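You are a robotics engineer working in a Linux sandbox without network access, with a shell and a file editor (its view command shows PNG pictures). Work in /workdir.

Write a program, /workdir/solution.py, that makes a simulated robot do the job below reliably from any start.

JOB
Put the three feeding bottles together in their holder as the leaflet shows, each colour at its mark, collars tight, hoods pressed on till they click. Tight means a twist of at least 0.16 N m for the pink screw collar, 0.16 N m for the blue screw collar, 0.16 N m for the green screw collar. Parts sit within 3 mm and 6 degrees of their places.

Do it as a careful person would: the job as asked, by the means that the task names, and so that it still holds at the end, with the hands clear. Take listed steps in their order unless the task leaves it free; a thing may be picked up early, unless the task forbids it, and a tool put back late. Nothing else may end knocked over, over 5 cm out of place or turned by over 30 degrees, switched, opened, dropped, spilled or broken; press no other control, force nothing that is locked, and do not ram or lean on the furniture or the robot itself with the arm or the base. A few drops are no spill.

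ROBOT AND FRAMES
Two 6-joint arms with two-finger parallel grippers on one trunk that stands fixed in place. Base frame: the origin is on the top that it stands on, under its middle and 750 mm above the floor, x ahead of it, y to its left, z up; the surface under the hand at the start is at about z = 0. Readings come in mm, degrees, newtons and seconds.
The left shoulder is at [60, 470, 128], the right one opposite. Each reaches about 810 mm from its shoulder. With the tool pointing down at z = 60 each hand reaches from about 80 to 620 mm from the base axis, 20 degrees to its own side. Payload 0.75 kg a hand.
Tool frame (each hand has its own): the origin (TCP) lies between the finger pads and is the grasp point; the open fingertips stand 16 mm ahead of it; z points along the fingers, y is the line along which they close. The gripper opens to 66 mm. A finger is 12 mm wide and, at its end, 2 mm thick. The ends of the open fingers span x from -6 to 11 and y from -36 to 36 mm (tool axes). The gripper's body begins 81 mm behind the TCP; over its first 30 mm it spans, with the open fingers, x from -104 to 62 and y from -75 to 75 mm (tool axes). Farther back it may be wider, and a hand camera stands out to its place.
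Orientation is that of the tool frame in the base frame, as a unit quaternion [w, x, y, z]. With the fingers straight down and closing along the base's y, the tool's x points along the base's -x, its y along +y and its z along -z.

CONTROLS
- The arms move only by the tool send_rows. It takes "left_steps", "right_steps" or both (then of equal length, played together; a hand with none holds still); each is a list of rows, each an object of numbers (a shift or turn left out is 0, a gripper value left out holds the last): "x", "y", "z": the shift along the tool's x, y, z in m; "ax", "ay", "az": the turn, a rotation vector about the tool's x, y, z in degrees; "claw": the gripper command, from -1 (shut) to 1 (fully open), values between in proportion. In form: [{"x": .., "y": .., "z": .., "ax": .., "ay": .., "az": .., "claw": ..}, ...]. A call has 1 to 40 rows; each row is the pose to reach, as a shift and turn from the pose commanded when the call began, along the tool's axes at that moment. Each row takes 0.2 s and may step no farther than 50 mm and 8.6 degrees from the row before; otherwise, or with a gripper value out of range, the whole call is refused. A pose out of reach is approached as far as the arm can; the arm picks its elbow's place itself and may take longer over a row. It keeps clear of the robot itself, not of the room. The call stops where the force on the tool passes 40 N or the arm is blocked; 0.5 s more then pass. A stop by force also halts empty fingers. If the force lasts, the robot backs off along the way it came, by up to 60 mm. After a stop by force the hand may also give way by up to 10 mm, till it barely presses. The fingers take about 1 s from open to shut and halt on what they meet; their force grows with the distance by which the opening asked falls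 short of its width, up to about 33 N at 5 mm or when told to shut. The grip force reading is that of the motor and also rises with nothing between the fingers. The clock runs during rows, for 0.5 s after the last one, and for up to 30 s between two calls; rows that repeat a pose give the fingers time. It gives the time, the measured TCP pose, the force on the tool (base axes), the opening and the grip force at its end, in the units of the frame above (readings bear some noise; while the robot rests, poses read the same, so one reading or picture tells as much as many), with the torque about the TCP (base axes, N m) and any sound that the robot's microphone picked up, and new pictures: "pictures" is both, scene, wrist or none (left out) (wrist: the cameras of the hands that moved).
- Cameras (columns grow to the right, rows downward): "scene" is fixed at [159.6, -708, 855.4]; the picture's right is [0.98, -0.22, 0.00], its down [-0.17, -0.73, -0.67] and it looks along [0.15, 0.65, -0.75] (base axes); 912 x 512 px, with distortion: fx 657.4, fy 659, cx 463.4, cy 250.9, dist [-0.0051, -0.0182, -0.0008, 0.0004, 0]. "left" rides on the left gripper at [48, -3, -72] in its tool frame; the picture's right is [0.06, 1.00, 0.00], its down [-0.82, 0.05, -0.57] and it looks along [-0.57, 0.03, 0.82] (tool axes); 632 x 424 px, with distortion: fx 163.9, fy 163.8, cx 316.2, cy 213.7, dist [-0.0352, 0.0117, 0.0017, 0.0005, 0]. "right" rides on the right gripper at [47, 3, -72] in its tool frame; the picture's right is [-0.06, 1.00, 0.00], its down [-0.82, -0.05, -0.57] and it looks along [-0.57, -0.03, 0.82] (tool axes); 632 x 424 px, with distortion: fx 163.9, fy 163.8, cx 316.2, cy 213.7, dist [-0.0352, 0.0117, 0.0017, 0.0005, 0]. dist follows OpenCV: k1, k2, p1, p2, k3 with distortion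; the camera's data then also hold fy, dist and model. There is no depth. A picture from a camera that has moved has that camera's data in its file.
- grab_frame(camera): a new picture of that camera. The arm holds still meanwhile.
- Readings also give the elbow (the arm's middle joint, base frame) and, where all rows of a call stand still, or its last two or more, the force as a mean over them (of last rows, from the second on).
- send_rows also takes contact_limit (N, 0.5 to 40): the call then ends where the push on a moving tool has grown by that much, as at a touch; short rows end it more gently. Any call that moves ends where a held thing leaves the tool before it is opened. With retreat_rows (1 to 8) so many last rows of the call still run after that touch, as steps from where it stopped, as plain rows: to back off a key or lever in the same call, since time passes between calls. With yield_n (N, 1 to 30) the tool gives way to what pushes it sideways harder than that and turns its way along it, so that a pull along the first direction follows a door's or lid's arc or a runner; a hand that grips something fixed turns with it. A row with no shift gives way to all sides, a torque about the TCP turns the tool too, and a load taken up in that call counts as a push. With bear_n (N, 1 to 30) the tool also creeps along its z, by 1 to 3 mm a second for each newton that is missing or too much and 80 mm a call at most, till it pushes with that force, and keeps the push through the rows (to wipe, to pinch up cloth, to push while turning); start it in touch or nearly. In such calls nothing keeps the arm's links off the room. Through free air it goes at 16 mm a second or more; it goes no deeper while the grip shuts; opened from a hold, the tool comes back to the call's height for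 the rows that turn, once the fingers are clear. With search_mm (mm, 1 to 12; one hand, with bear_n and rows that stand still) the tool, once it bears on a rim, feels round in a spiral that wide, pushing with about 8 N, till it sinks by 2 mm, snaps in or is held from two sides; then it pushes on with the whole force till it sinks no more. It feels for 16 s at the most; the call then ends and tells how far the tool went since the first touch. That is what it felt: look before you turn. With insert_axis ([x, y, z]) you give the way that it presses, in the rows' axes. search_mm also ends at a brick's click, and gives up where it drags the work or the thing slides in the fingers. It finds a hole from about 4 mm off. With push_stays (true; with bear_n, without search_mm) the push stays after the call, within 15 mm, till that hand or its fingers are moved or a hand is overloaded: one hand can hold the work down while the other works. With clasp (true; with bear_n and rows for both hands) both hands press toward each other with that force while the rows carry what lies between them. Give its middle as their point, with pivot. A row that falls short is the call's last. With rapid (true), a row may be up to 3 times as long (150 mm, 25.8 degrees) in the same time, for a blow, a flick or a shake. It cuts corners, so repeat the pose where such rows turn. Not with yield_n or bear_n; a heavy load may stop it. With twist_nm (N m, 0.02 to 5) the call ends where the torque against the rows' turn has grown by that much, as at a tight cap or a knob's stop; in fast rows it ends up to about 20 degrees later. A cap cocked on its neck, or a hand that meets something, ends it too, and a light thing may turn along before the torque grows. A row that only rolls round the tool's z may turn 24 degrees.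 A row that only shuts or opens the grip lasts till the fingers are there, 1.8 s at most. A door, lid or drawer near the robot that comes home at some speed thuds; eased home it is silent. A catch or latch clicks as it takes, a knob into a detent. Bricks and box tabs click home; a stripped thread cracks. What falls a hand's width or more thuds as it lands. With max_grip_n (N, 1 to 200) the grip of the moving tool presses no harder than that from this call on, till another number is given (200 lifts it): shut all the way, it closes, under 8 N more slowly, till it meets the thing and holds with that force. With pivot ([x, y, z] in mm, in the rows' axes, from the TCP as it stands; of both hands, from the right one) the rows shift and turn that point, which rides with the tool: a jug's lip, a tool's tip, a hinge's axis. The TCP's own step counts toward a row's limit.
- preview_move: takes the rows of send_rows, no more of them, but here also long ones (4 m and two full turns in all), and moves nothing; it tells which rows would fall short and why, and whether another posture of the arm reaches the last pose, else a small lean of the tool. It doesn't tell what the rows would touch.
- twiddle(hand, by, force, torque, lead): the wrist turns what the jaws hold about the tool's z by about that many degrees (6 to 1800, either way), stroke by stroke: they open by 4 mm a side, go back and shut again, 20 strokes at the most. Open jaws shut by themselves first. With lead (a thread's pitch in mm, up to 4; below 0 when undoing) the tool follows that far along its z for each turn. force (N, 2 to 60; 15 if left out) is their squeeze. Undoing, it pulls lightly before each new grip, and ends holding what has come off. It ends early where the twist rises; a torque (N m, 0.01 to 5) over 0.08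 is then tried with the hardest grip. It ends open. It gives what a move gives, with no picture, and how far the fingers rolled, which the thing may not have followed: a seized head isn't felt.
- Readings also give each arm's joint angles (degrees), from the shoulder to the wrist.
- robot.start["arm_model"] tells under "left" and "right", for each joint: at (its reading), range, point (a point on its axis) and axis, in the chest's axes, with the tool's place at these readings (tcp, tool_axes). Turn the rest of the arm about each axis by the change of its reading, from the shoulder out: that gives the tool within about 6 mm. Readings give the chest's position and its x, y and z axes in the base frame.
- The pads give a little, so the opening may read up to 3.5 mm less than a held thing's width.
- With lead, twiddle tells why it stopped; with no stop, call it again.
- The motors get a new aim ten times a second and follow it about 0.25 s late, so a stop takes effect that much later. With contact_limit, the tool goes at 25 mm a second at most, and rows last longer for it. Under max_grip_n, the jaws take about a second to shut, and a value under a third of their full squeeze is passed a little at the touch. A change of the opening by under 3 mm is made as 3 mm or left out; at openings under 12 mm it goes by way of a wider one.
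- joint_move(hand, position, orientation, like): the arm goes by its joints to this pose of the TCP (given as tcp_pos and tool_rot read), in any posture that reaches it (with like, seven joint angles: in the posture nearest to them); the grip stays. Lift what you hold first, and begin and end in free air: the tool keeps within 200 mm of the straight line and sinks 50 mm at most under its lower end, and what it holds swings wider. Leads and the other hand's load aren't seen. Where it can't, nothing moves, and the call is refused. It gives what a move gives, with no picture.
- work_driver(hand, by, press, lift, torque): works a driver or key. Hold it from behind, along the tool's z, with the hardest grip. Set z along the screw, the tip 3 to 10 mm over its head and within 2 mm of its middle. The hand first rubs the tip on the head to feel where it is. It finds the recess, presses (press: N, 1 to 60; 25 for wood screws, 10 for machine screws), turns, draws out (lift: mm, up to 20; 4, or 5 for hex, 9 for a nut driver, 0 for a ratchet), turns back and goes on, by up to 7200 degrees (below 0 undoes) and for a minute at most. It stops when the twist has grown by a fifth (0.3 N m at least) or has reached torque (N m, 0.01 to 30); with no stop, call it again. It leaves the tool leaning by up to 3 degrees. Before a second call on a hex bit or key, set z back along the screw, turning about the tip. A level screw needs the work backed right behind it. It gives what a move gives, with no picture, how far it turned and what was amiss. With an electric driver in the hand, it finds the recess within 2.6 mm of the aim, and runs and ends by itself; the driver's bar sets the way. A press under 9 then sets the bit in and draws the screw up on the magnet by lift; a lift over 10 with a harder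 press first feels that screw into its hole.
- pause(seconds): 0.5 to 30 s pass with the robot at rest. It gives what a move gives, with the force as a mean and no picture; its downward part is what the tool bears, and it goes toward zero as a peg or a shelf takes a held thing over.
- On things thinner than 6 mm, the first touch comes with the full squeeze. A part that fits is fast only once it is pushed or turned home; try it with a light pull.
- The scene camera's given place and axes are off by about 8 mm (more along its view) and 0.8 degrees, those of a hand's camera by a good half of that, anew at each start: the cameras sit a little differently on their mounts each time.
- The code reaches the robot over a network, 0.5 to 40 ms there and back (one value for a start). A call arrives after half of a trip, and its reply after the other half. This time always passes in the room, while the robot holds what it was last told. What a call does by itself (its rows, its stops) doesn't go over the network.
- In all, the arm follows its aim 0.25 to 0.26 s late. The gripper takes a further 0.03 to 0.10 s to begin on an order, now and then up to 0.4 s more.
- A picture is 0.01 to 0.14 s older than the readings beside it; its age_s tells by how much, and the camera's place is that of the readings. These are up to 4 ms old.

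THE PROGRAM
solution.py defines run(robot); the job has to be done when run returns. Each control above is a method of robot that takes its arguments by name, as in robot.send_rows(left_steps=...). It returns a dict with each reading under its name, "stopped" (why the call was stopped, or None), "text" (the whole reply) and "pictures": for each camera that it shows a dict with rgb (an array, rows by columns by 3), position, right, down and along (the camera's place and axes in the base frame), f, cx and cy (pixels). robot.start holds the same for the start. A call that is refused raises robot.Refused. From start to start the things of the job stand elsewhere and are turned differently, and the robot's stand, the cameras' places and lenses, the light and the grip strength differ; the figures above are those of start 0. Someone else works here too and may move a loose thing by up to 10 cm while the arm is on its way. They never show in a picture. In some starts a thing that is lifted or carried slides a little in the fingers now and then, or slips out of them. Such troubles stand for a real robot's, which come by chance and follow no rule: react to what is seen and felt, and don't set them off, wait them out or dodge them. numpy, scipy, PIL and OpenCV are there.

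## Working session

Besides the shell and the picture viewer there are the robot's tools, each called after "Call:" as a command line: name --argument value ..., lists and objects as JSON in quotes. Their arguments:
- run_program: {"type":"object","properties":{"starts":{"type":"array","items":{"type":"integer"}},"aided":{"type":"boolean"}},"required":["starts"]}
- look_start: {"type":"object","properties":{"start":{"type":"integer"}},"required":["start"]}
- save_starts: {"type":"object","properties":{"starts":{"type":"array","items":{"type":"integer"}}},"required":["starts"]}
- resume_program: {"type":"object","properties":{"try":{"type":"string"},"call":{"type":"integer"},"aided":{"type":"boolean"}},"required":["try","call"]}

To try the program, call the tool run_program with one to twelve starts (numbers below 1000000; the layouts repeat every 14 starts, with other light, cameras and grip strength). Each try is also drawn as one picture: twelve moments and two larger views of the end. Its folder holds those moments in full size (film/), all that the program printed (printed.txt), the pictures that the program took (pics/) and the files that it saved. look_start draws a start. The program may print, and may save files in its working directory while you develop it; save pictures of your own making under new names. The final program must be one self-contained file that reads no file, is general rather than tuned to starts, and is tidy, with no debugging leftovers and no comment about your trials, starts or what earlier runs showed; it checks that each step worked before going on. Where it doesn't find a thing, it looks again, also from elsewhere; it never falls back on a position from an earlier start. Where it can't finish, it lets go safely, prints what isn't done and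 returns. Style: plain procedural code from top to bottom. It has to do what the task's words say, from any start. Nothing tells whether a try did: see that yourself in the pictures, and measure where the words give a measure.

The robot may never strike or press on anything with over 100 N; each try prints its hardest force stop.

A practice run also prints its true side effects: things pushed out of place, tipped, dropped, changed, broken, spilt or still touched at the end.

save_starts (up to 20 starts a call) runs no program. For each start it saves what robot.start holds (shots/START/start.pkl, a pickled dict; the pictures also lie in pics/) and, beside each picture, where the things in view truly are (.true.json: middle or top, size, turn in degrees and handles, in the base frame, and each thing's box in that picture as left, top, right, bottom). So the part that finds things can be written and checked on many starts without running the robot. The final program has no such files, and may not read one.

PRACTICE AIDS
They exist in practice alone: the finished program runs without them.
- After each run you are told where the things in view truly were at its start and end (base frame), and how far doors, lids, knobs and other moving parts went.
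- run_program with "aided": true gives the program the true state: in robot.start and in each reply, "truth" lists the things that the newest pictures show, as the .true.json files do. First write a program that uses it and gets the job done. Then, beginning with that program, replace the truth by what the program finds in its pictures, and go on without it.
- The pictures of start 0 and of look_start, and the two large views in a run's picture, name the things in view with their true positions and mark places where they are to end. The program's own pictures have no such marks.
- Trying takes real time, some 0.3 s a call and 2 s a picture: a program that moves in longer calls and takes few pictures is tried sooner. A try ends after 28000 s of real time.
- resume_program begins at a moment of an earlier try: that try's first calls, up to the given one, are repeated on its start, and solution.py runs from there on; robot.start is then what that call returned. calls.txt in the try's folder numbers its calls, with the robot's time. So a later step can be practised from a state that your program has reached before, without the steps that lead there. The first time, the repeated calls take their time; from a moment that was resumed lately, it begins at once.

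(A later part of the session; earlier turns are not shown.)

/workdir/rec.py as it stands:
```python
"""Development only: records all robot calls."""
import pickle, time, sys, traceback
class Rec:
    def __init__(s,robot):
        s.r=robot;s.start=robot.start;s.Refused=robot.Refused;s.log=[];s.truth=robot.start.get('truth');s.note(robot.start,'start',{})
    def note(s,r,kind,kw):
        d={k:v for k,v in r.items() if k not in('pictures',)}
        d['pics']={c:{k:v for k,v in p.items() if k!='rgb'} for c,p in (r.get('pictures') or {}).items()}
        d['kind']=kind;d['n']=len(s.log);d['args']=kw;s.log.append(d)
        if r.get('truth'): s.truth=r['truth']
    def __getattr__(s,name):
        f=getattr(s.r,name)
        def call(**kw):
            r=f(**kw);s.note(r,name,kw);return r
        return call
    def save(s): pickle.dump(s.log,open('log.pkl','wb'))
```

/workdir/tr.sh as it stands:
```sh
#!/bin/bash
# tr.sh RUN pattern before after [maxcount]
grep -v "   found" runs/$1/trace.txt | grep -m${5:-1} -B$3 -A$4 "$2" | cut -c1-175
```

```bash
cd /workdir && grep -h "seated .* hood 2" runs/018_*/trace.txt | cut -c1-150; echo; ./tr.sh 018_start2 "TIGHTEN" 1 26 | grep -v "settle\|ease "; ./tr.sh 018_start2 "PRESS" 1 12 3| grep -v "settle\|ease \|TAKE\|look\|held"
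```

```text
[641 1085s]    seated blue hood 2 [ 1.8  4.4  2.2 -6.4  4.5  0. ] s0.78/1.00 TRUE [237, 123, 155] t7 y-89
[668 1126s]    seated blue hood 2 [-0.9 -0.7  0.7  3.2 -3.1  0. ] s0.76/1.00 TRUE [234, 118, 153] t0 y174
[680 1148s]    seated blue hood 2 [-0.7 -0.9  1.7  3.9  1.8  0. ] s0.71/1.00 TRUE [234, 118, 152] t0 y174
[733 1233s]    seated pink hood 2 [  0.4  -5.6 -10.   24.8   4.4   0. ] s0.38/1.00 TRUE [208, 27, 152] t20 y-136
[733 1233s]    seated pink hood 2 [ -1.1 -13.1  -0.2  19.9  -1.6   0. ] s0.69/1.00 TRUE [208, 27, 152] t20 y-136
[786 1300s]    seated pink hood 2 [-1.3 -0.3  0.5 -0.4  0.2  0. ] s0.76/1.00 TRUE [207, 40, 153] t0 y-147
[799 1322s]    seated pink hood 2 [-0.2 -0.1  0.1  4.2  2.5  0. ] s0.68/1.00 TRUE [208, 40, 152] t0 y-147
[592 980s]    seated green hood 2 [0.1 0.3 0.3 5.7 1.3 0. ] s0.78/1.00 TRUE [270, 82, 153] t0 y-113
[605 1002s]    seated green hood 2 [ 0.5 -0.1  1.5  4.2 -0.5  0. ] s0.75/1.00 TRUE [270, 82, 152] t0 y-113
[662 1092s]    seated pink hood 2 [ 0.1 -1.1  0.6 -0.6  0.6  0. ] s0.71/1.00 TRUE [256, 245, 153] t0 y-47
[674 1113s]    seated pink hood 2 [ 0.  -1.1  1.4 -0.8  2.3  0. ] s0.71/1.00 TRUE [256, 245, 152] t0 y-47
[733 1202s]    seated blue hood 2 [ 0.4  0.2 -0.2  1.  -0.2  0. ] s0.72/1.00 TRUE [263, 164, 153] t0 y-114
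[745 1223s]    seated blue hood 2 [ 0.1 -0.1  1.   1.5 -4.3  0. ] s0.76/1.00 TRUE [263, 164, 152] t0 y-114
[681 1191s]    seated blue hood 2 [1.3 1.1 0.3 1.  3.9 0. ] s0.76/1.00 TRUE [268, 168, 153] t0 y-103
[693 1212s]    seated blue hood 2 [0.5 1.4 0.7 2.2 3.3 0. ] s0.74/1.00 TRUE [267, 168, 152] t0 y-103
[752 1304s]    seated pink hood 2 [-0.1  0.6  1.7  0.3  1.   0. ] s0.73/1.00 TRUE [263, 250, 153] t0 y-90
[764 1326s]    seated pink hood 2 [ 0.   0.3  1.4 -2.1  2.2  0. ] s0.68/1.00 TRUE [263, 250, 152] t0 y-90
[819 1407s]    seated green hood 2 [0.4 1.2 1.  6.8 1.7 0. ] s0.79/1.00 TRUE [271, 86, 153] t0 y-161
[845 1445s]    seated green hood 2 [ 1.   0.4 -0.   7.6 -1.   0. ] s0.78/1.00 TRUE [271, 85, 153] t0 y-159
[872 1484s]    seated green hood 2 [ 0.8  0.6  0.1  5.3 -2.4  0. ] s0.76/1.00 TRUE [272, 86, 153] t0 y-137
[884 1505s]    seated green hood 2 [ 0.7 -0.2  1.7  1.4 -4.3  0. ] s0.72/1.00 TRUE [271, 86, 152] t0 y-137

[357 604s]    seated blue collar 2 [ 1.2  0.4  2.6 -1.4 -1.5  0. ] s0.75/0.86 TRUE [263, 165, 128] t0 y-98
[357 604s] TIGHTEN blue
[359 607s]    holder [ 0.2  0.6  0.  -0.   0.  -0.1] s0.85/0.45
[365 616s]    grip 49.5 33.2
[366 621s]      bear 10 [260.7 162.5 132.8] [-1.8, 2.2, 11.1] Mz 0.05 q6 -154  
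[367 623s]      bear 2 [260.2 163.4 132.7] [-1.9, 2.3, 4.0] Mz 0.05 q6 -155  
[373 632s]    grip 48.8 32.9
[374 639s]      bear 18 [261.3 161.6 127.9] [-0.2, -0.1, 3.0] Mz -0.05 q6 -72 stopped in row 31 (left hand): the torque grew by the amount 
[375 640s]      bear 2 [261.3 161.5 127.9] [0.3, 0.0, 5.5] Mz 0.02 q6 -72  
[380 648s]    grip 49.1 33.4
[381 650s]      bear 18 [261.9 160.9 130.6] [0.5, -0.2, 1.5] Mz -0.05 q6 159 stopped in row 6 (left hand): the torque grew by the amount  
[382 652s]      bear 2 [261.9 160.8 130.6] [-0.3, -0.2, 7.4] Mz 0.01 q6 159  
[388 660s]    seated blue collar 2 [ 0.1 -0.8  3.2  1.  -1.1  0. ] s0.78/0.82 TRUE [262, 164, 124] t0 y75
[388 660s] TAKE right green collar [316.5 -94.4  21.2] t0.8 s0.79/1.00 a0 h0.4 tries0 TRUE [315, -95, 21] t0 y-90
[392 666s]    look [ 1.4  0.4 -0.4  0.6 -1.3  0. ] green collar [318.  -94.   20.8] t0.7 s0.76/1.00 ERR [ 3.   1.  -0.2] t1/0
[398 675s]    grip 49.9 19.1
[400 678s]    held [-0.3 -0.1  0.  -0.1 -1.5  0. ] s0.78/0.88 ERR [2.9 1.6 0. ] t1/0 w49.9
[400 678s] ASIDE right
[404 682s]    held [-0.1 -0.1  0.1  0.4  0.   0. ] s0.80/0.87 ERR [ 2.9  0.8 -0.4] t0/1 w49.9
[414 696s]    look [ 0.3  0.1 -0.1  0.8 -1.   0. ] green collar [219.6 -33.9  20.3] t1.2 s0.82/1.00 ERR [ 3.6  1.1 -0.7] t1/0
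[592 980s]    seated green hood 2 [0.1 0.3 0.3 5.7 1.3 0. ] s0.78/1.00 TRUE [270, 82, 153] t0 y-113
[592 980s] PRESS green
[597 989s]      bear 4 [270.5  79.6 190.4] [2.7, -5.0, 5.5] Mz 0.0 q6 -0  
[598 991s]      bear 9 [270.9  79.2 190.3] [0.3, -4.6, 11.3] Mz 0.02 q6 -0  
[599 993s]      bear 14 [271.2  79.1 189.9] [-0.3, -2.2, 16.1] Mz 0.01 q6 0  
[600 995s]      bear 19 [271.5  78.8 189.1] [-0.1, -1.0, 22.8] Mz 0.04 q6 0  ['heard: snap']
[601 997s]      bear 2 [270.2  81.7 189.2] [-2.2, 3.4, 4.3] Mz 0.02 q6 0  
[605 1002s]    seated green hood 2 [ 0.5 -0.1  1.5  4.2 -0.5  0. ] s0.75/1.00 TRUE [270, 82, 152] t0 y-113
--
[662 1092s]    seated pink hood 2 [ 0.1 -1.1  0.6 -0.6  0.6  0. ] s0.71/1.00 TRUE [256, 245, 153] t0 y-47
[662 1092s] PRESS pink
[666 1100s]      bear 4 [254.7 243.1 190.4] [-0.6, 1.2, 4.7] Mz 0.0 q6 0  
[667 1102s]      bear 9 [255.2 242.4 190.2] [-0.2, 0.5, 8.5] Mz 0.02 q6 0  
[668 1104s]      bear 14 [254.9 242.7 190. ] [-0.3, -0.6, 17.5] Mz 0.04 q6 0  
[669 1106s]      bear 19 [255.1 242.8 189.1] [-0.7, -0.7, 18.8] Mz 0.03 q6 -0  ['heard: snap']
[670 1108s]      bear 2 [254.  244.  189.2] [-1.8, 2.6, 5.1] Mz -0.01 q6 0  
[674 1113s]    seated pink hood 2 [ 0.  -1.1  1.4 -0.8  2.3  0. ] s0.71/1.00 TRUE [256, 245, 152] t0 y-47
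--
[733 1202s]    seated blue hood 2 [ 0.4  0.2 -0.2  1.  -0.2  0. ] s0.72/1.00 TRUE [263, 164, 153] t0 y-114
[733 1202s] PRESS blue
[737 1210s]      bear 4 [262.6 160.5 190.2] [-1.0, 0.7, 5.8] Mz -0.02 q6 0  
[738 1212s]      bear 9 [263.1 160.1 189.9] [1.1, -1.4, 10.9] Mz -0.01 q6 0  
[739 1214s]      bear 14 [262.7 160.3 189.7] [0.5, -1.8, 16.5] Mz 0.04 q6 0  
[740 1216s]      bear 19 [262.9 160.2 188.8] [0.9, -2.0, 22.6] Mz 0.04 q6 0  ['heard: snap']
[741 1218s]      bear 2 [262.2 161.5 189.5] [-2.4, 2.8, 4.7] Mz 0.02 q6 0  
[745 1223s]    seated blue hood 2 [ 0.1 -0.1  1.   1.5 -4.3  0. ] s0.76/1.00 TRUE [263, 164, 152] t0 y-114
```

```bash
cd /workdir; ls; wc -l src/*.py dev.py
```

```text
__pycache__
cache
calib1.py
calib2.py
data.py
dev.py
dev0.py
exp1.py
fing.py
fitfing.py
fitprof.py
kin.py
kin0.py
lag.py
lg.py
o1.txt
o2.txt
off.py
pics
poses004.pkl
rec.py
rect.py
runs
sag.py
sheet.py
shots
solution.py
src
start0
t1.py
t2.py
t3.py
t4.py
t5.py
t6.py
t7.py
tplan.py
tr.sh
truthtab.py
view
vis0.py
  267 src/a_motion.py
  371 src/b_vision.py
  243 src/c_find.py
  132 src/d_survey.py
  225 src/e_plan.py
  171 src/f_handle.py
  228 src/g_job.py
   65 dev.py
 1702 total
```

```bash
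cd /workdir; cat src/a_motion.py
```

```text
import functools
import itertools

import cv2
import numpy as np
from scipy.spatial.transform import Rotation

HANDS = ('left', 'right')
UP = np.array([0.0, 0.0, 1.0])
DOWN = np.diag([-1.0, 1.0, -1.0])
FULL_OPENING = 66.0

# The arm at zero readings: the step to each joint (mm), then to the TCP.
LINKS = np.array([[0, 0, 0], [0, 0, 0], [59.55, 0, 300], [0, 0, 200], [0, 0, 100], [0, 0, 104.7], [0, 0, 95.1]], float)
JOINT_LOW = np.array([-170, -100, 12, -170, -100, -170.0])
JOINT_HIGH = np.array([170, 66, 172, 170, 122, 170.0])
# A first guess at how far friction keeps each joint behind its aim (degrees).
FRICTION = np.array([0.15, 0.48, 0.4, 0.13, 0.21, 0.15])

# So many setbacks in a row end the job.
PATIENCE = 10

robot = None
reading = {}
arms = {}
scene = {}


# ---------------------------------------------------------------- geometry

def turn(vector):
    """Rotation matrix of a rotation vector given in degrees."""
    return cv2.Rodrigues(np.radians(np.asarray(vector, float)))[0]


def turn_vector(matrix):
    return Rotation.from_matrix(matrix).as_rotvec(degrees=True)


def unit(vector):
    return vector / np.maximum(np.linalg.norm(vector, axis=-1, keepdims=True), 1e-9)


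def length(vector):
    return float(np.linalg.norm(vector))


def wrap(angle):
    return (angle + 180.0) % 360.0 - 180.0


def ramp(value, zero, one):
    return np.clip((value - zero) / (one - zero), 0.0, 1.0)


def swing(a, b):
    """The shortest rotation that takes direction a to direction b."""
    axis = np.cross(a, b)
    if length(axis) < 1e-9:
        return np.eye(3) if a @ b > 0 else turn(180 * unit(np.cross(a, [0.3, 0.9, 0.1])))
    return turn(unit(axis) * np.degrees(np.arctan2(length(axis), a @ b)))


def angle_between(a, b):
    return float(np.degrees(np.arctan2(length(np.cross(a, b)), a @ b)))


def downward(yaw):
    """Tool straight down, its camera looking along the given heading."""
    return turn([0, 0, yaw]) @ DOWN


def yaw_of(rot):
    return float(np.degrees(np.arctan2(-rot[0, 1], rot[1, 1])))


# ---------------------------------------------------------------- kinematics

def chain(hand, q):
    """TCP position and rotation, and each joint's point and axis."""
    arm = arms[hand]
    place, rot, points, axes = arm['shoulder'], np.eye(3), [], []
    for k, axis in enumerate(arm['axes']):
        place = place + rot @ LINKS[k]
        points.append(place)
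        axes.append(rot @ axis)
        rot = rot @ turn(axis * q[k])
    return place + rot @ LINKS[6], rot, np.array(points), np.array(axes)


def solve_joints(hand, place, rot):
    """Joint angles (elbow up, wrist bent down) for a TCP pose; None if out of reach."""
    arm = arms[hand]
    side = arm['axes'][0][2]
    wrist = place - rot[:, 2] * (LINKS[5, 2] + LINKS[6, 2]) - arm['shoulder']
    upper, fore = length(LINKS[2]), LINKS[3, 2] + LINKS[4, 2]
    bend = (wrist @ wrist - upper ** 2 - fore ** 2) / (2 * upper * fore)
    if abs(bend) > 0.9995:
        return None
    bend = np.arccos(bend)
    kink = np.arctan2(LINKS[2, 0], LINKS[2, 2])
    lean = np.arctan2(np.hypot(wrist[0], wrist[1]), wrist[2]) - np.arctan2(fore * np.sin(bend), upper + fore * np.cos(bend))
    pan, shoulder, elbow = np.degrees([np.arctan2(wrist[1], wrist[0]), lean - kink, bend + kink])
    local = (turn([0, 0, pan]) @ turn([0, shoulder + elbow, 0])).T @ rot
    twist, pitch, roll = np.degrees([np.arctan2(local[1, 2], local[0, 2]), np.arccos(np.clip(local[2, 2], -1, 1)),
                                     np.arctan2(local[2, 1], -local[2, 0])])
    return np.array([side * pan, shoulder, elbow, side * twist, pitch, side * roll])


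def joints_for(hand, place, rot):
    """The readings at which the calibrated TCP has this pose; None if it can't."""
    q = solve_joints(hand, np.asarray(place, float), rot)
    if q is None:
        return None
    q = q - arms[hand]['offsets']
    return q if np.all((q > JOINT_LOW) & (q < JOINT_HIGH)) and q[4] > 8 and abs(q[3]) < 120 else None


def read_pose(hand, state):
    w, x, y, z = state[hand + '_tool_rot']
    return np.array(state[hand + '_tcp_pos'], float), Rotation.from_quat([x, y, z, w]).as_matrix()


def read_joints(hand, state):
    """Joint readings, refined by the TCP reading, which has finer steps."""
    q = np.delete(np.array(state[hand + '_joint angles'], float), 2)
    fine = solve_joints(hand, *read_pose(hand, state))
    return fine if fine is not None and np.abs(fine - q).max() < 0.3 else q


def tool_pose(hand):
    """Where the tool truly is, by the calibration."""
    return chain(hand, read_joints(hand, reading) + arms[hand]['offsets'])[:2]


# ---------------------------------------------------------------- motion

def lead(arm, q):
    """How far the joints' aim has to be ahead of them, against sag and friction."""
    stretch = ramp(q[1], -15.0, 35.0)
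    sag = np.array([0, 0.15 + 0.75 * stretch, -0.6, 0, 1.2, 0])
    return arm['rubbing'] * arm['friction'] * [1, 1 + 0.4 * stretch, 1, 1, 1, 1] - sag


def note_lag(arm, turned, short, reversal):
    """Learn from how far the joints turned and fell short: their friction, and how hard each now leans on it."""
    if np.abs(turned[:5]).max() < 4:
        arm['friction'] = np.clip(arm['friction'] + 0.035 * np.clip(short, -0.5, 0.5) * reversal, 0.5 * FRICTION, 2 * FRICTION)
    arm['rubbing'] = np.clip(arm['rubbing'] + short / arm['friction'] * ramp(np.abs(turned), 2.0, 0.0), -1, 1)


def row_between(start, end):
    shift = start[1].T @ (end[0] - start[0]) / 1000
    return dict(zip(('x', 'y', 'z', 'ax', 'ay', 'az'), map(float, np.r_[shift, turn_vector(start[1].T @ end[1])])))


def send(hand, rows, **options):
    result = robot.send_rows(**{hand + '_steps': rows}, **options)
    reading.update(result)
    scene['clicks'] += any(line.startswith('heard') and ('snap' in line or 'click' in line) for line in result['text'].splitlines())
    return result


def path_to(start, end, step, spin=6.0):
    shift, rotation = end[0] - start[0], turn_vector(end[1] @ start[1].T)
    count = int(max(1, np.ceil(length(shift) / step), np.ceil(length(rotation) / spin)))
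    return [(start[0] + shift * k / count, turn(rotation * k / count) @ start[1]) for k in range(1, count + 1)]


def claw_for(opening):
    return float(np.clip(2 * opening / FULL_OPENING - 1, -1, 1))


def follow(hand, poses, opening=None, **options):
    """Run the tool through these poses, one row each. Tells whether a touch that was felt for ended it."""
    arm = arms[hand]
    targets = [joints_for(hand, *pose) for pose in poses]
    if any(q is None for q in targets):
        raise Trouble('the %s hand cannot reach %s' % (hand, np.round(poses[-1][0])))
    while targets:
        start = last = read_joints(hand, reading)
        origin = aim = chain(hand, start + lead(arm, start))[:2]
        rubbed, rows = arm['rubbing'], []
        while targets and len(rows) < 32:
            q, earlier = targets.pop(0), aim
            arm['rubbing'] = np.clip(arm['rubbing'] + (q - last) / 0.08, -1, 1)
            last, aim = q, chain(hand, q + lead(arm, q))[:2]
            rows += [row_between(origin, pose) for pose in path_to(earlier, aim, 48.0, 8.3)]
        rows = rows + [dict(rows[-1])] * 2
        if opening is not None:
            rows[0]['claw'] = claw_for(opening)
        stopped = send(hand, rows, **options)['stopped']
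        if not stopped:
            now = read_joints(hand, reading)
            note_lag(arm, now - start, last - now, (arm['rubbing'] - rubbed) * (not options))
        if arm['held'] and reading[hand + '_grip_width'] < 0.6 * arm['held']['width']:
            raise Trouble('the %s has slipped out of the %s hand' % (arm['held']['kind'], hand))
        if stopped and not (options and 'as was asked' in stopped):
            raise Trouble('the %s hand was %s' % (hand, stopped))
        if stopped:
            return True
    return False


def move(hand, place, rot, step=35.0, **options):
    return follow(hand, path_to(tool_pose(hand), (np.asarray(place, float), rot), step), **options)


def swing_path(hand, start, end):
    """The straight way between two poses, turning the way round that the wrist allows."""
    first, last = (solve_joints(hand, *pose) for pose in (start, end))
    if first is None or joints_for(hand, *end) is None:
        raise Trouble('the %s hand cannot reach %s' % (hand, np.round(end[0])))
    count = int(max(1, np.ceil(length(end[0] - start[0]) / 40), np.ceil(np.abs(last - first).max() / 7.5)))
    poses = []
    for share in np.arange(1, count + 1) / count:
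        between = chain(hand, first + share * (last - first))
        straight = start[0] + share * (end[0] - start[0])
        poses.append(between[:2] if joints_for(hand, straight, between[1]) is None else (straight, between[1]))
    return poses


def swing_to(hand, place, rot, **options):
    follow(hand, swing_path(hand, tool_pose(hand), (place, rot)), **options)


def settle(hand, place, rot, within=0.8, tries=4):
    """Correct the tool's pose until it is within so many mm and degrees of the aim."""
    for _ in range(tries):
        now = tool_pose(hand)
        if length((now[0] - place) * [1, 1, 0.6]) < within and length(turn_vector(now[1] @ rot.T)) < within:
            return
        move(hand, place, rot)


def ease_to(hand, place, rot):
    """Go slowly to a pose, or until a touch. Tells whether the way was free."""
    for _ in range(2):
        if not move(hand, place, rot, 5, contact_limit=9) or length(tool_pose(hand)[0] - place) < 4:
            return length(tool_pose(hand)[0] - place) < 12
    return False


def grip(hand, opening, force=200):
    send(hand, [{'claw': claw_for(opening)}], max_grip_n=force)
    return reading[hand + '_grip_width']


class Trouble(Exception):
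    pass


def set_up(the_robot):
    global robot
    robot = the_robot
    scene.update(holder=None, loose=[], stacks={colour: [] for colour in COLOURS}, holes=[], mats=None, area=None,
                 missed_at=np.array([280.0, 0.0, 0.0]), patience=PATIENCE, clicks=0)
    reading.clear()
    reading.update(robot.start)
    for hand in HANDS:
        model = robot.start['arm_model'][hand]
        side = np.sign(model['axis'][0][2])
        axes = np.array([[0, 0, side], [0, 1, 0], [0, 1, 0], [0, 0, side], [0, 1, 0], [0, 0, side]], float)
        arms[hand] = {'shoulder': np.array(robot.start['chest position']) + model['point'][1], 'axes': axes,
                      'offsets': np.zeros(6), 'friction': FRICTION, 'rubbing': np.zeros(6), 'whites': [], 'held': None}
        mount = compose(invert(read_pose(hand, robot.start)), camera_reading(robot.start['pictures'][hand]))
        arms[hand].update(read_mount=mount, mount=mount, mount_error=np.zeros(6), fingers=None)
```

```bash
cd /workdir; cat src/b_vision.py
```

```text
# ---------------------------------------------------------------- what the things look like

COLOURS = ('pink', 'blue', 'green')
# For each tint: its hues (middle, half width, fading) and the saturations from which it begins and fully counts.
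TINTS = {'pink': (332, 17, 14, 0.10, 0.19), 'blue': (209, 16, 13, 0.10, 0.19), 'green': (137, 24, 19, 0.10, 0.19),
         'pale pink': (335, 28, 12, 0.035, 0.08), 'pale blue': (215, 28, 20, 0.05, 0.11), 'pale green': (126, 42, 18, 0.035, 0.08),
         'amber': (39, 7, 6, 0.22, 0.35), 'cream': (53, 8, 6, 0.08, 0.16)}

# Outlines (radius, height) of the round parts, from the axis at the foot round the outside to the top.
PROFILES = {
    'bottle': [(0, 0), (21, 0), (25.6, 4.5), (25.6, 87), (24, 91), (19.9, 99), (19.9, 112), (16.3, 112), (16.3, 98), (0, 98)],
    'tube': [(0, 0), (2.5, 0), (4.9, 1.7), (4.9, 45.5), (15.8, 55.1), (15.8, 60.1), (19.5, 60.1), (19.5, 62), (8, 62), (8, 69), (5.6, 74),
             (0, 74)],
    'teat': [(0, 20), (11, 10), (12, 0), (19.4, 0), (19.4, 2), (14.4, 2), (14.4, 12), (12, 16.7), (5.3, 25.8), (5.3, 29), (5.7, 34.5),
             (5, 37.5), (0, 39)],
    'collar': [(16, 16.5), (21.2, 16.5), (21.2, 0), (25.1, 0), (25.1, 17.8), (24, 18.8), (20.3, 18.8), (20.3, 24.4), (19.7, 25.1),
               (14.8, 25.1), (16, 16.5)],
    'hood': [(0, 38), (20, 20), (21, 0), (23.6, 0), (23.6, 18.7), (22.4, 27.6), (18.8, 36.6), (11.1, 41.8), (0, 42.5)],
}
HEIGHTS = {kind: max(z for _, z in profile) for kind, profile in PROFILES.items()}
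RADII = {kind: max(r for r, _ in profile) for kind, profile in PROFILES.items()}

# The holder in its own frame: x runs from the pink pocket to the green one.
POCKETS = {colour: np.array([82.0 * (k - 1), 6.0, 0.0]) for k, colour in enumerate(COLOURS)}
PLATE, POCKET_INNER, POCKET_OUTER, POCKET_TOP = (124.9, 47.0, 9.9), 26.3, 31.8, 32.3
DISC_RADIUS, MARK_HEIGHT, BAR_OFFSET, BAR_HALF = 22.0, 11.0, -42.0, (24.8, 6.8)

# Edges of the finger on the tool's +y side, y counted from its pad: two points and the way out of the finger.
FINGER_EDGES = [((7.35, 1.05, 16), (12.5, 12.9, -10), (1, 0, 0)), ((7.35, 0.05, 16), (-2.75, 0.05, 16), (0, -1, 0)),
                ((-2.75, 0.05, 16), (-19.6, 4.6, -30), (0, -1, 0))]


# ---------------------------------------------------------------- pictures

def to_pixels(view, points):
    """Pixels of points given in the camera's frame."""
    lens = view['lens']
    k1, k2, p1, p2, k3 = lens['dist']
    depth = np.maximum(points[..., 2], 1e-3)
    x, y = points[..., 0] / depth, points[..., 1] / depth
    r = np.minimum(x * x + y * y, 12.0)
    scale = 1 + r * (k1 + r * (k2 + r * k3))
    return np.stack([lens['f'] * (x * scale + 2 * p1 * x * y + p2 * (r + 2 * x * x)) + lens['cx'],
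                     lens['fy'] * (y * scale + p1 * (r + 2 * y * y) + 2 * p2 * x * y) + lens['cy']], -1)


def project(view, points):
    place, rot = view['camera']
    return to_pixels(view, (points - place) @ rot)


def rays_through(view, pixels):
    lens = view['lens']
    matrix = np.array([[lens['f'], 0, lens['cx']], [0, lens['fy'], lens['cy']], [0, 0, 1]])
    flat = cv2.undistortPointsIter(np.asarray(pixels, float).reshape(-1, 1, 2), matrix, np.array(lens['dist'], float),
                                   None, None, (cv2.TERM_CRITERIA_COUNT, 15, 0)).reshape(-1, 2)
    return unit(np.c_[flat, np.ones(len(flat))] @ view['camera'][1].T)


def at_height(view, ray, height):
    """Where a ray from the camera meets the level of that height."""
    eye = view['camera'][0]
    return eye + ray * (height - eye[2]) / min(ray[2], -1e-3)


def sample(image, pixels):
    grid = np.clip(pixels, -9, 2000).astype(np.float32).reshape(-1, pixels.shape[-2], 2)
    return cv2.remap(image, grid, None, cv2.INTER_LINEAR, borderMode=cv2.BORDER_REPLICATE).reshape(
        pixels.shape[:-1] + image.shape[2:])


def matching(colours, tint):
    """How well colours fit a tint (0 to 1)."""
    hue, saturation, value = cv2.cvtColor(colours.reshape(1, -1, 3), cv2.COLOR_RGB2HSV).T.reshape((3,) + colours.shape[:-1])
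    if tint == 'white':
        return ramp(saturation, 0.25, 0.12) * ramp(value, 0.35, 0.6)
    if tint == 'dark':
        return ramp(value, 0.42, 0.25)
    middle, width, fading, faint, full = TINTS[tint]
    return ramp(np.abs(wrap(hue - middle)), width + fading, width) * ramp(saturation, faint, full) * ramp(value, 0.1, 0.2)


def camera_reading(picture):
    u, _, v = np.linalg.svd(np.array([picture['right'], picture['down'], picture['along']], float).T)
    return np.array(picture['position'], float), u @ v


def compose(outer, inner):
    return outer[0] + outer[1] @ inner[0], outer[1] @ inner[1]


def invert(pose):
    return -pose[1].T @ pose[0], pose[1].T


def moved_by(pose, thing):
    """A thing given in a frame, seen from the frame in which that one has this pose."""
    place, rot = compose(pose, (thing['place'], thing['rot']))
    return dict(thing, place=place, rot=rot)


def aim_view(view):
    """Work out where the tool and the camera were, by the present calibration."""
    hand, q = view['hand'], view['joints']
    view['tool'] = chain(hand, q + arms[hand]['offsets'])[:2]
    view['camera'] = compose(view['tool'], arms[hand]['mount'])


def finger_mask(view, shape):
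    """1 where the hand itself, or the picture's border, hides the scene."""
    mask = np.ones(shape, np.uint8)
    mask[2:-2, 2:-2] = 0
    place, rot = arms[view['hand']]['mount']
    near, far = np.array(FINGER_EDGES[0][:2], float), np.array(FINGER_EDGES[2][:2], float)
    for side in (-1, 1):
        corners = np.array([far[1], far[0], FINGER_EDGES[1][0], near[0], near[1]]) + [0, view['opening'] / 2, 0]
        pixels = to_pixels(view, (corners * [1, side, 1] - place) @ rot)
        border = shape[1] * (side + 1) / 2
        below = pixels[0] + unit(pixels[0] - pixels[1]) * shape[0]
        outline = np.vstack([below, pixels, [border, pixels[-1, 1] + 20], [border, below[1]]])
        cv2.fillPoly(mask, [np.round(outline).astype(np.int32)], 1)
    mask[int(0.8 * shape[0]):] = 1
    return cv2.dilate(mask, np.ones((5, 5), np.uint8))


def make_view(hand, picture, opening):
    """A hand camera's picture, white balanced, with where it was taken from."""
    image = cv2.GaussianBlur(picture['rgb'].astype(np.float32) / 255, (0, 0), 0.6)
    thin = image[:image.shape[0] // 2:2, ::2].reshape(-1, 3)
    pale = thin[(thin.min(1) > 0.55) & (thin.max(1) < 0.95) & (np.ptp(thin, axis=1) < 0.16 * thin.max(1))]
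    if len(pale) > 300:
        bright = pale[pale.sum(1) >= np.median(pale.sum(1))]
        arms[hand]['whites'].append(np.median(bright / bright.mean(1, keepdims=True), axis=0))
    if arms[hand]['whites']:
        image /= np.median(arms[hand]['whites'], axis=0).astype(np.float32)
    tool = compose(camera_reading(picture), invert(arms[hand]['read_mount']))
    q = solve_joints(hand, *tool)
    view = {'hand': hand, 'joints': read_joints(hand, reading) if q is None else q, 'opening': opening, 'image': image,
            'lens': {key: picture[key] for key in ('f', 'fy', 'cx', 'cy', 'dist')}}
    view['mask'] = finger_mask(view, image.shape[:2])
    aim_view(view)
    return view


def look(hand):
    return make_view(hand, robot.grab_frame(camera=hand)['pictures'][hand], reading[hand + '_grip_width'])


# ---------------------------------------------------------------- outlines

def tint_of(thing):
    return {'tube': 'cream', 'teat': 'amber', 'bottle': 'pale %s' % thing['colour']}.get(thing['kind'], thing['colour'])


def middle_of(thing):
    return thing['place'] + thing['rot'][:, 2] * HEIGHTS.get(thing['kind'], 0) / 2


def crosses(profile, starts, ways, near, far):
    """Which rays (in a round part's frame) meet its surface between the parameters near and far."""
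    (r0, z0), (r1, z1) = np.array(profile[:-1], float).T, np.array(profile[1:], float).T
    z1 = np.where(z1 == z0, z0 + 0.01, z1)
    slope = (r1 - r0) / (z1 - z0)
    x, y, z = (starts[:, k:k + 1] for k in range(3))
    dx, dy, dz = (ways[:, k:k + 1] for k in range(3))
    radius, growth = r0 + slope * (z - z0), slope * dz
    a = dx * dx + dy * dy - growth * growth + 1e-12
    b, c = x * dx + y * dy - radius * growth, x * x + y * y - radius * radius
    square = b * b - a * c
    hit = np.zeros(square.shape, bool)
    for sign in (-1, 1):
        s = (-b + sign * np.sqrt(np.abs(square))) / a
        hit |= (square > 0) & (s > near) & (s < far) & ((z + s * dz - z0) * (z + s * dz - z1) <= 0)
    return hit.any(1)


def round_outline(thing, eye):
    """Points on the edges that a round part shows to the eye (all in the part's frame)."""
    profile = np.array(PROFILES[thing['kind']], float)
    runs = np.diff(profile, axis=0)
    faces = unit(np.c_[runs[:, 1], -runs[:, 0]])
    distance, bearing = max(np.hypot(eye[0], eye[1]), 1e-3), np.arctan2(eye[1], eye[0])
    spots = []
    for k, (radius, height) in enumerate(profile[:-1]):
        if radius > 0:
            around = np.linspace(0, 2 * np.pi, int(np.clip(3 * radius, 20, 64)), endpoint=False)
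            toward = np.c_[distance * np.cos(around) - radius, np.full(len(around), eye[2] - height)]
            if faces[k - 1, 0] * faces[k, 1] - faces[k - 1, 1] * faces[k, 0] > 0:
                front = [toward @ faces[k - 1] > 0, toward @ faces[k] > 0]
                sharp = faces[k - 1] @ faces[k] < 0.5
                for a in np.flatnonzero((front[0] != front[1]) | (front[0] & sharp)):
                    spots.append((radius, height, around[a], *unit(faces[k - 1] + faces[k]), 0, 0, front[0][a] == front[1][a]))
        if faces[k, 0] > 0.05:
            cosine = (radius - faces[k, 1] * (eye[2] - height) / faces[k, 0]) / distance
            count = int(np.ceil(length(runs[k]) / 3))
            for share in (np.arange(count) + 0.5) / count if abs(cosine) < 1 else []:
                for side in (-1, 1):
                    spots.append((*(profile[k] + share * runs[k]), side * np.arccos(cosine), *faces[k], *runs[k], 0))
    radius, height, around, out_r, out_z, run_r, run_z, crease = np.array(spots, float).T
    outward = np.c_[np.cos(around + bearing), np.sin(around + bearing), 0 * around]
    points = outward * radius[:, None] + height[:, None] * UP
    along = np.where((run_z == 0)[:, None], np.cross(UP, outward), outward * run_r[:, None] + run_z[:, None] * UP)
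    bulge, sight = outward * out_r[:, None] + out_z[:, None] * UP, unit(eye - points)
    normals = unit(np.cross(along, sight))
    normals *= np.where((normals * bulge).sum(1) < 0, -1, 1)[:, None]
    beside = points + np.where(crease[:, None] > 0, bulge, normals) * 0.4
    keep = ~crosses(profile, beside, sight, 0.0, 1e4)
    inner = (crease > 0) | crosses(profile, beside, sight, -1e4, 0.0)
    return points[keep], normals[keep], np.full(keep.sum(), tint_of(thing)), inner[keep]


def holder_outline(eye):
    """Points on the edges that the holder shows to the eye (all in the holder's frame)."""
    around = np.linspace(0, 2 * np.pi, 32, endpoint=False)
    ring = np.c_[np.cos(around), np.sin(around), 0 * around]
    pieces = []

    def box(middle, half, counts, tint):
        for axis in (0, 1):
            for side in (-1, 1):
                points = np.tile(middle, (counts[axis], 1))
                points[:, axis] += side * half[axis]
                points[:, 1 - axis] += np.linspace(-1, 1, counts[axis]) * (half[1 - axis] - 5)
                pieces.append((points, np.tile(side * np.eye(3)[axis], (counts[axis], 1)), tint, False))

    box(PLATE[2] * UP, PLATE, (12, 36), 'white')
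    for colour, pocket in POCKETS.items():
        box(pocket + [0, BAR_OFFSET, MARK_HEIGHT], BAR_HALF, (3, 9), colour)
        pieces.append((pocket + ring * DISC_RADIUS + MARK_HEIGHT * UP, ring, colour, False))
        pieces.append((pocket + ring * POCKET_INNER + POCKET_TOP * UP, -ring, 'white', True))
        pieces.append((pocket + ring * POCKET_OUTER + POCKET_TOP * UP, ring, 'white', True))
    points, normals = np.vstack([p[0] for p in pieces]), np.vstack([p[1] for p in pieces])
    tints, inner = (np.concatenate([np.full(len(p[0]), p[k]) for p in pieces]) for k in (2, 3))
    sight = unit(eye - points)
    keep = (tints != 'white') | inner | ((sight * normals).sum(1) < 0)
    for pocket in POCKETS.values():
        wall = [(POCKET_OUTER + 2, 12), (POCKET_OUTER + 2, POCKET_TOP), (POCKET_INNER - 1.5, POCKET_TOP), (POCKET_INNER - 1.5, 12)]
        keep &= inner | ~crosses(wall, points - pocket, sight, 0.0, 1e4)
    sideways = unit(np.cross(np.cross(UP, normals), sight))
    return points[keep], sideways[keep], tints[keep], inner[keep]


def finger_outline(opening, eye):
    """Points on the fingers' edges, in the tool's frame."""
    points, normals = [], []
    for side in (-1, 1):
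        for start, end, out in np.array(FINGER_EDGES, float):
            spots = (start + np.linspace(0.2, 0.85, 10)[:, None] * (end - start) + [0, opening / 2, 0]) * [1, side, 1]
            across = unit(np.cross((end - start) * [1, side, 1], eye - spots))
            points.append(spots)
            normals.append(across * np.sign(across @ (out * [1, side, 1]))[:, None])
    points = np.vstack(points)
    return points, np.vstack(normals), np.full(len(points), 'dark'), np.zeros(len(points), bool)


def hidden(points, eye, others):
    """Which points lie behind one of the other parts."""
    behind = np.zeros(len(points), bool)
    sight = unit(eye - points)
    for other in others:
        if other['kind'] in PROFILES:
            offset = middle_of(other) - points
            close = np.linalg.norm(np.cross(offset, sight), axis=1) < np.hypot(HEIGHTS[other['kind']] / 2, 28)
            if close.any():
                fat = [(r + 1.2 * (r > 0), z) for r, z in PROFILES[other['kind']]]
                behind[close] |= crosses(fat, (points[close] - other['place']) @ other['rot'], sight[close] @ other['rot'], 2.5, 1e4)
    return behind


# ---------------------------------------------------------------- fitting outlines to pictures

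def find_edges(view, thing, reach, others=()):
    """For each visible outline point, the three likeliest picture edges within reach (px) across it."""
    eye = view['camera'][0]
    squash = thing.get('squash', 1.0)
    local = (eye - thing['place']) @ thing['rot'] / squash
    if thing['kind'] == 'holder':
        points, normals, tints, inner = holder_outline(local)
    elif thing['kind'] == 'fingers':
        points, normals, tints, inner = finger_outline(view['opening'], local)
    else:
        points, normals, tints, inner = round_outline(thing, local)
    points, normals = thing['place'] + points * squash @ thing['rot'].T, normals / squash @ thing['rot'].T
    pixels = project(view, points)
    keep = ((points - eye) @ view['camera'][1][:, 2] > 12) & ~hidden(points, eye, others) & (points[:, 2] > thing.get('sunk', -99))
    keep &= sample(view['mask'], pixels) == 0
    seen = keep[~inner].mean() if (~inner).any() else 0.0
    if reach > 4 or length(local) > 330:
        keep &= ~inner
    if keep.sum() < 8:
        return None
    points, normals, tints, inner, pixels = (array[keep] for array in (points, normals, tints, inner, pixels))
    slopes = np.stack([project(view, points + 0.01 * step) - pixels for step in np.eye(3)], -1) * 100
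    tangent = np.einsum('nij,nj->ni', slopes, np.cross(normals, eye - points))
    across = unit(np.c_[tangent[:, 1], -tangent[:, 0]])
    across *= np.sign(np.einsum('ni,nij,nj->n', across, slopes, normals))[:, None]

    steps = np.arange(-reach - 3, reach + 3.01, 0.5)
    spots = pixels[:, None] + steps[None, :, None] * across[:, None]
    colours = sample(view['image'], spots)
    contrast = np.linalg.norm(np.roll(colours, 2, 1) - np.roll(colours, -2, 1), axis=2)
    match = np.zeros(contrast.shape)
    for tint in set(tints):
        match[tints == tint] = matching(colours[tints == tint], tint)
    strength = contrast / (contrast + 0.08 * (0.3 + colours.max(2)))
    scores = ramp(strength, 0.25, 0.75) * np.roll(match, 4, 1) * np.where(inner[:, None], 0.3, 1 - 0.7 * np.roll(match, -4, 1))
    scores *= (contrast >= np.roll(contrast, 1, 1)) & (contrast > np.roll(contrast, -1, 1)) & (np.abs(steps) <= reach)
    scores *= sample(view['mask'], spots) == 0
    best, row = np.clip(np.argsort(-scores, axis=1)[:, :3], 1, len(steps) - 2), np.arange(len(pixels))[:, None]
    before, peak, after = (contrast[row, best + k] for k in (-1, 0, 1))
    offsets = steps[best] + np.clip(0.25 * (before - after) / np.minimum(before - 2 * peak + after, -1e-6), -0.25, 0.25)
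    pull = np.einsum('ni,nij->nj', across, slopes)
    return {'pixels': pixels, 'offsets': offsets, 'scores': scores[row, best], 'inner': inner, 'seen': seen,
            'jacobian': np.c_[pull, np.radians(np.cross(points - middle_of(thing), pull))]}


def weigh_edges(edges, step, spread):
    """Information and gradient that the edges give on a step (mm, degrees) of the thing, and its support."""
    jacobian = edges['jacobian']
    misses = edges['offsets'] - (jacobian @ step)[:, None]
    weights = edges['scores'] * np.exp(-0.5 * (misses / spread) ** 2)
    weights /= weights.sum(1, keepdims=True) + 0.12
    weight = weights.sum(1)
    miss = (weights * misses).sum(1) / np.maximum(weight, 1e-9)
    outer = ~edges['inner']
    support = weight[outer].mean() if outer.any() else 0.0
    weight = np.where(outer, weight, 0.5 * weight) * min(1.0, 30 / len(weight)) / (0.5 * spread) ** 2
    # Blur makes a whole outline look a little wider or narrower: leave that out.
    jacobian = np.c_[jacobian, outer]
    information, gradient = jacobian.T @ (jacobian * weight[:, None]), jacobian.T @ (weight * miss)
    share = information[:6, 6] / (information[6, 6] + 1 / 0.25 ** 2)
    return information[:6, :6] - np.outer(share, information[6, :6]), gradient[:6] - share * gradient[6], support


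def shifted(thing, step):
    rotation, middle = turn(step[3:]), middle_of(thing)
    return dict(thing, place=middle + step[:3] + rotation @ (thing['place'] - middle), rot=rotation @ thing['rot'])


def difference(thing, other):
    """The step that takes one pose of a thing to another."""
    if thing['kind'] in PROFILES:
        return np.r_[middle_of(other) - middle_of(thing), turn_vector(swing(thing['rot'][:, 2], other['rot'][:, 2]))]
    return np.r_[other['place'] - thing['place'], turn_vector(other['rot'] @ thing['rot'].T)]


def doubt(across, up, tilt, spin=1.0, frame=np.eye(3)):
    """Prior information on a pose, from its standard deviations (mm, degrees) along a frame's axes."""
    both = np.kron(np.eye(2), frame)
    return both @ np.diag(1.0 / np.hstack([np.ones(2) * across, up, np.ones(2) * tilt, spin]) ** 2) @ both.T


def fit(thing, views, prior, reach=8, others=(), expected=None):
    """Move a thing until its outline lies on the views' edges. The result tells its support (0 to 1)."""
    expected = expected or thing
    stages = [(r, (r / 2, r / 3, r / 4)) for r in (16, 8) if r <= reach] + [(4, (2, 1.4, 1)), (2.5, (0.9, 0.8, 0.8))]
    for radius, spreads in stages:
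        found = [edges for edges in (find_edges(view, thing, radius, others) for view in views) if edges]
        if not found:
            return dict(thing, support=0.0, seen=0.0, information=np.zeros((6, 6)))
        step, home = np.zeros(6), difference(thing, expected)
        for spread in spreads:
            terms = [weigh_edges(edges, step, spread) for edges in found]
            information = sum(term[0] for term in terms)
            step += np.linalg.solve(information + prior, sum(term[1] for term in terms) + prior @ (home - step))
        thing = shifted(thing, step)
    seen = np.array([edges['seen'] for edges in found]) + 1e-6
    return dict(thing, support=float(np.average([term[2] for term in terms], weights=seen)), seen=float(seen.max()),
                information=information)
```

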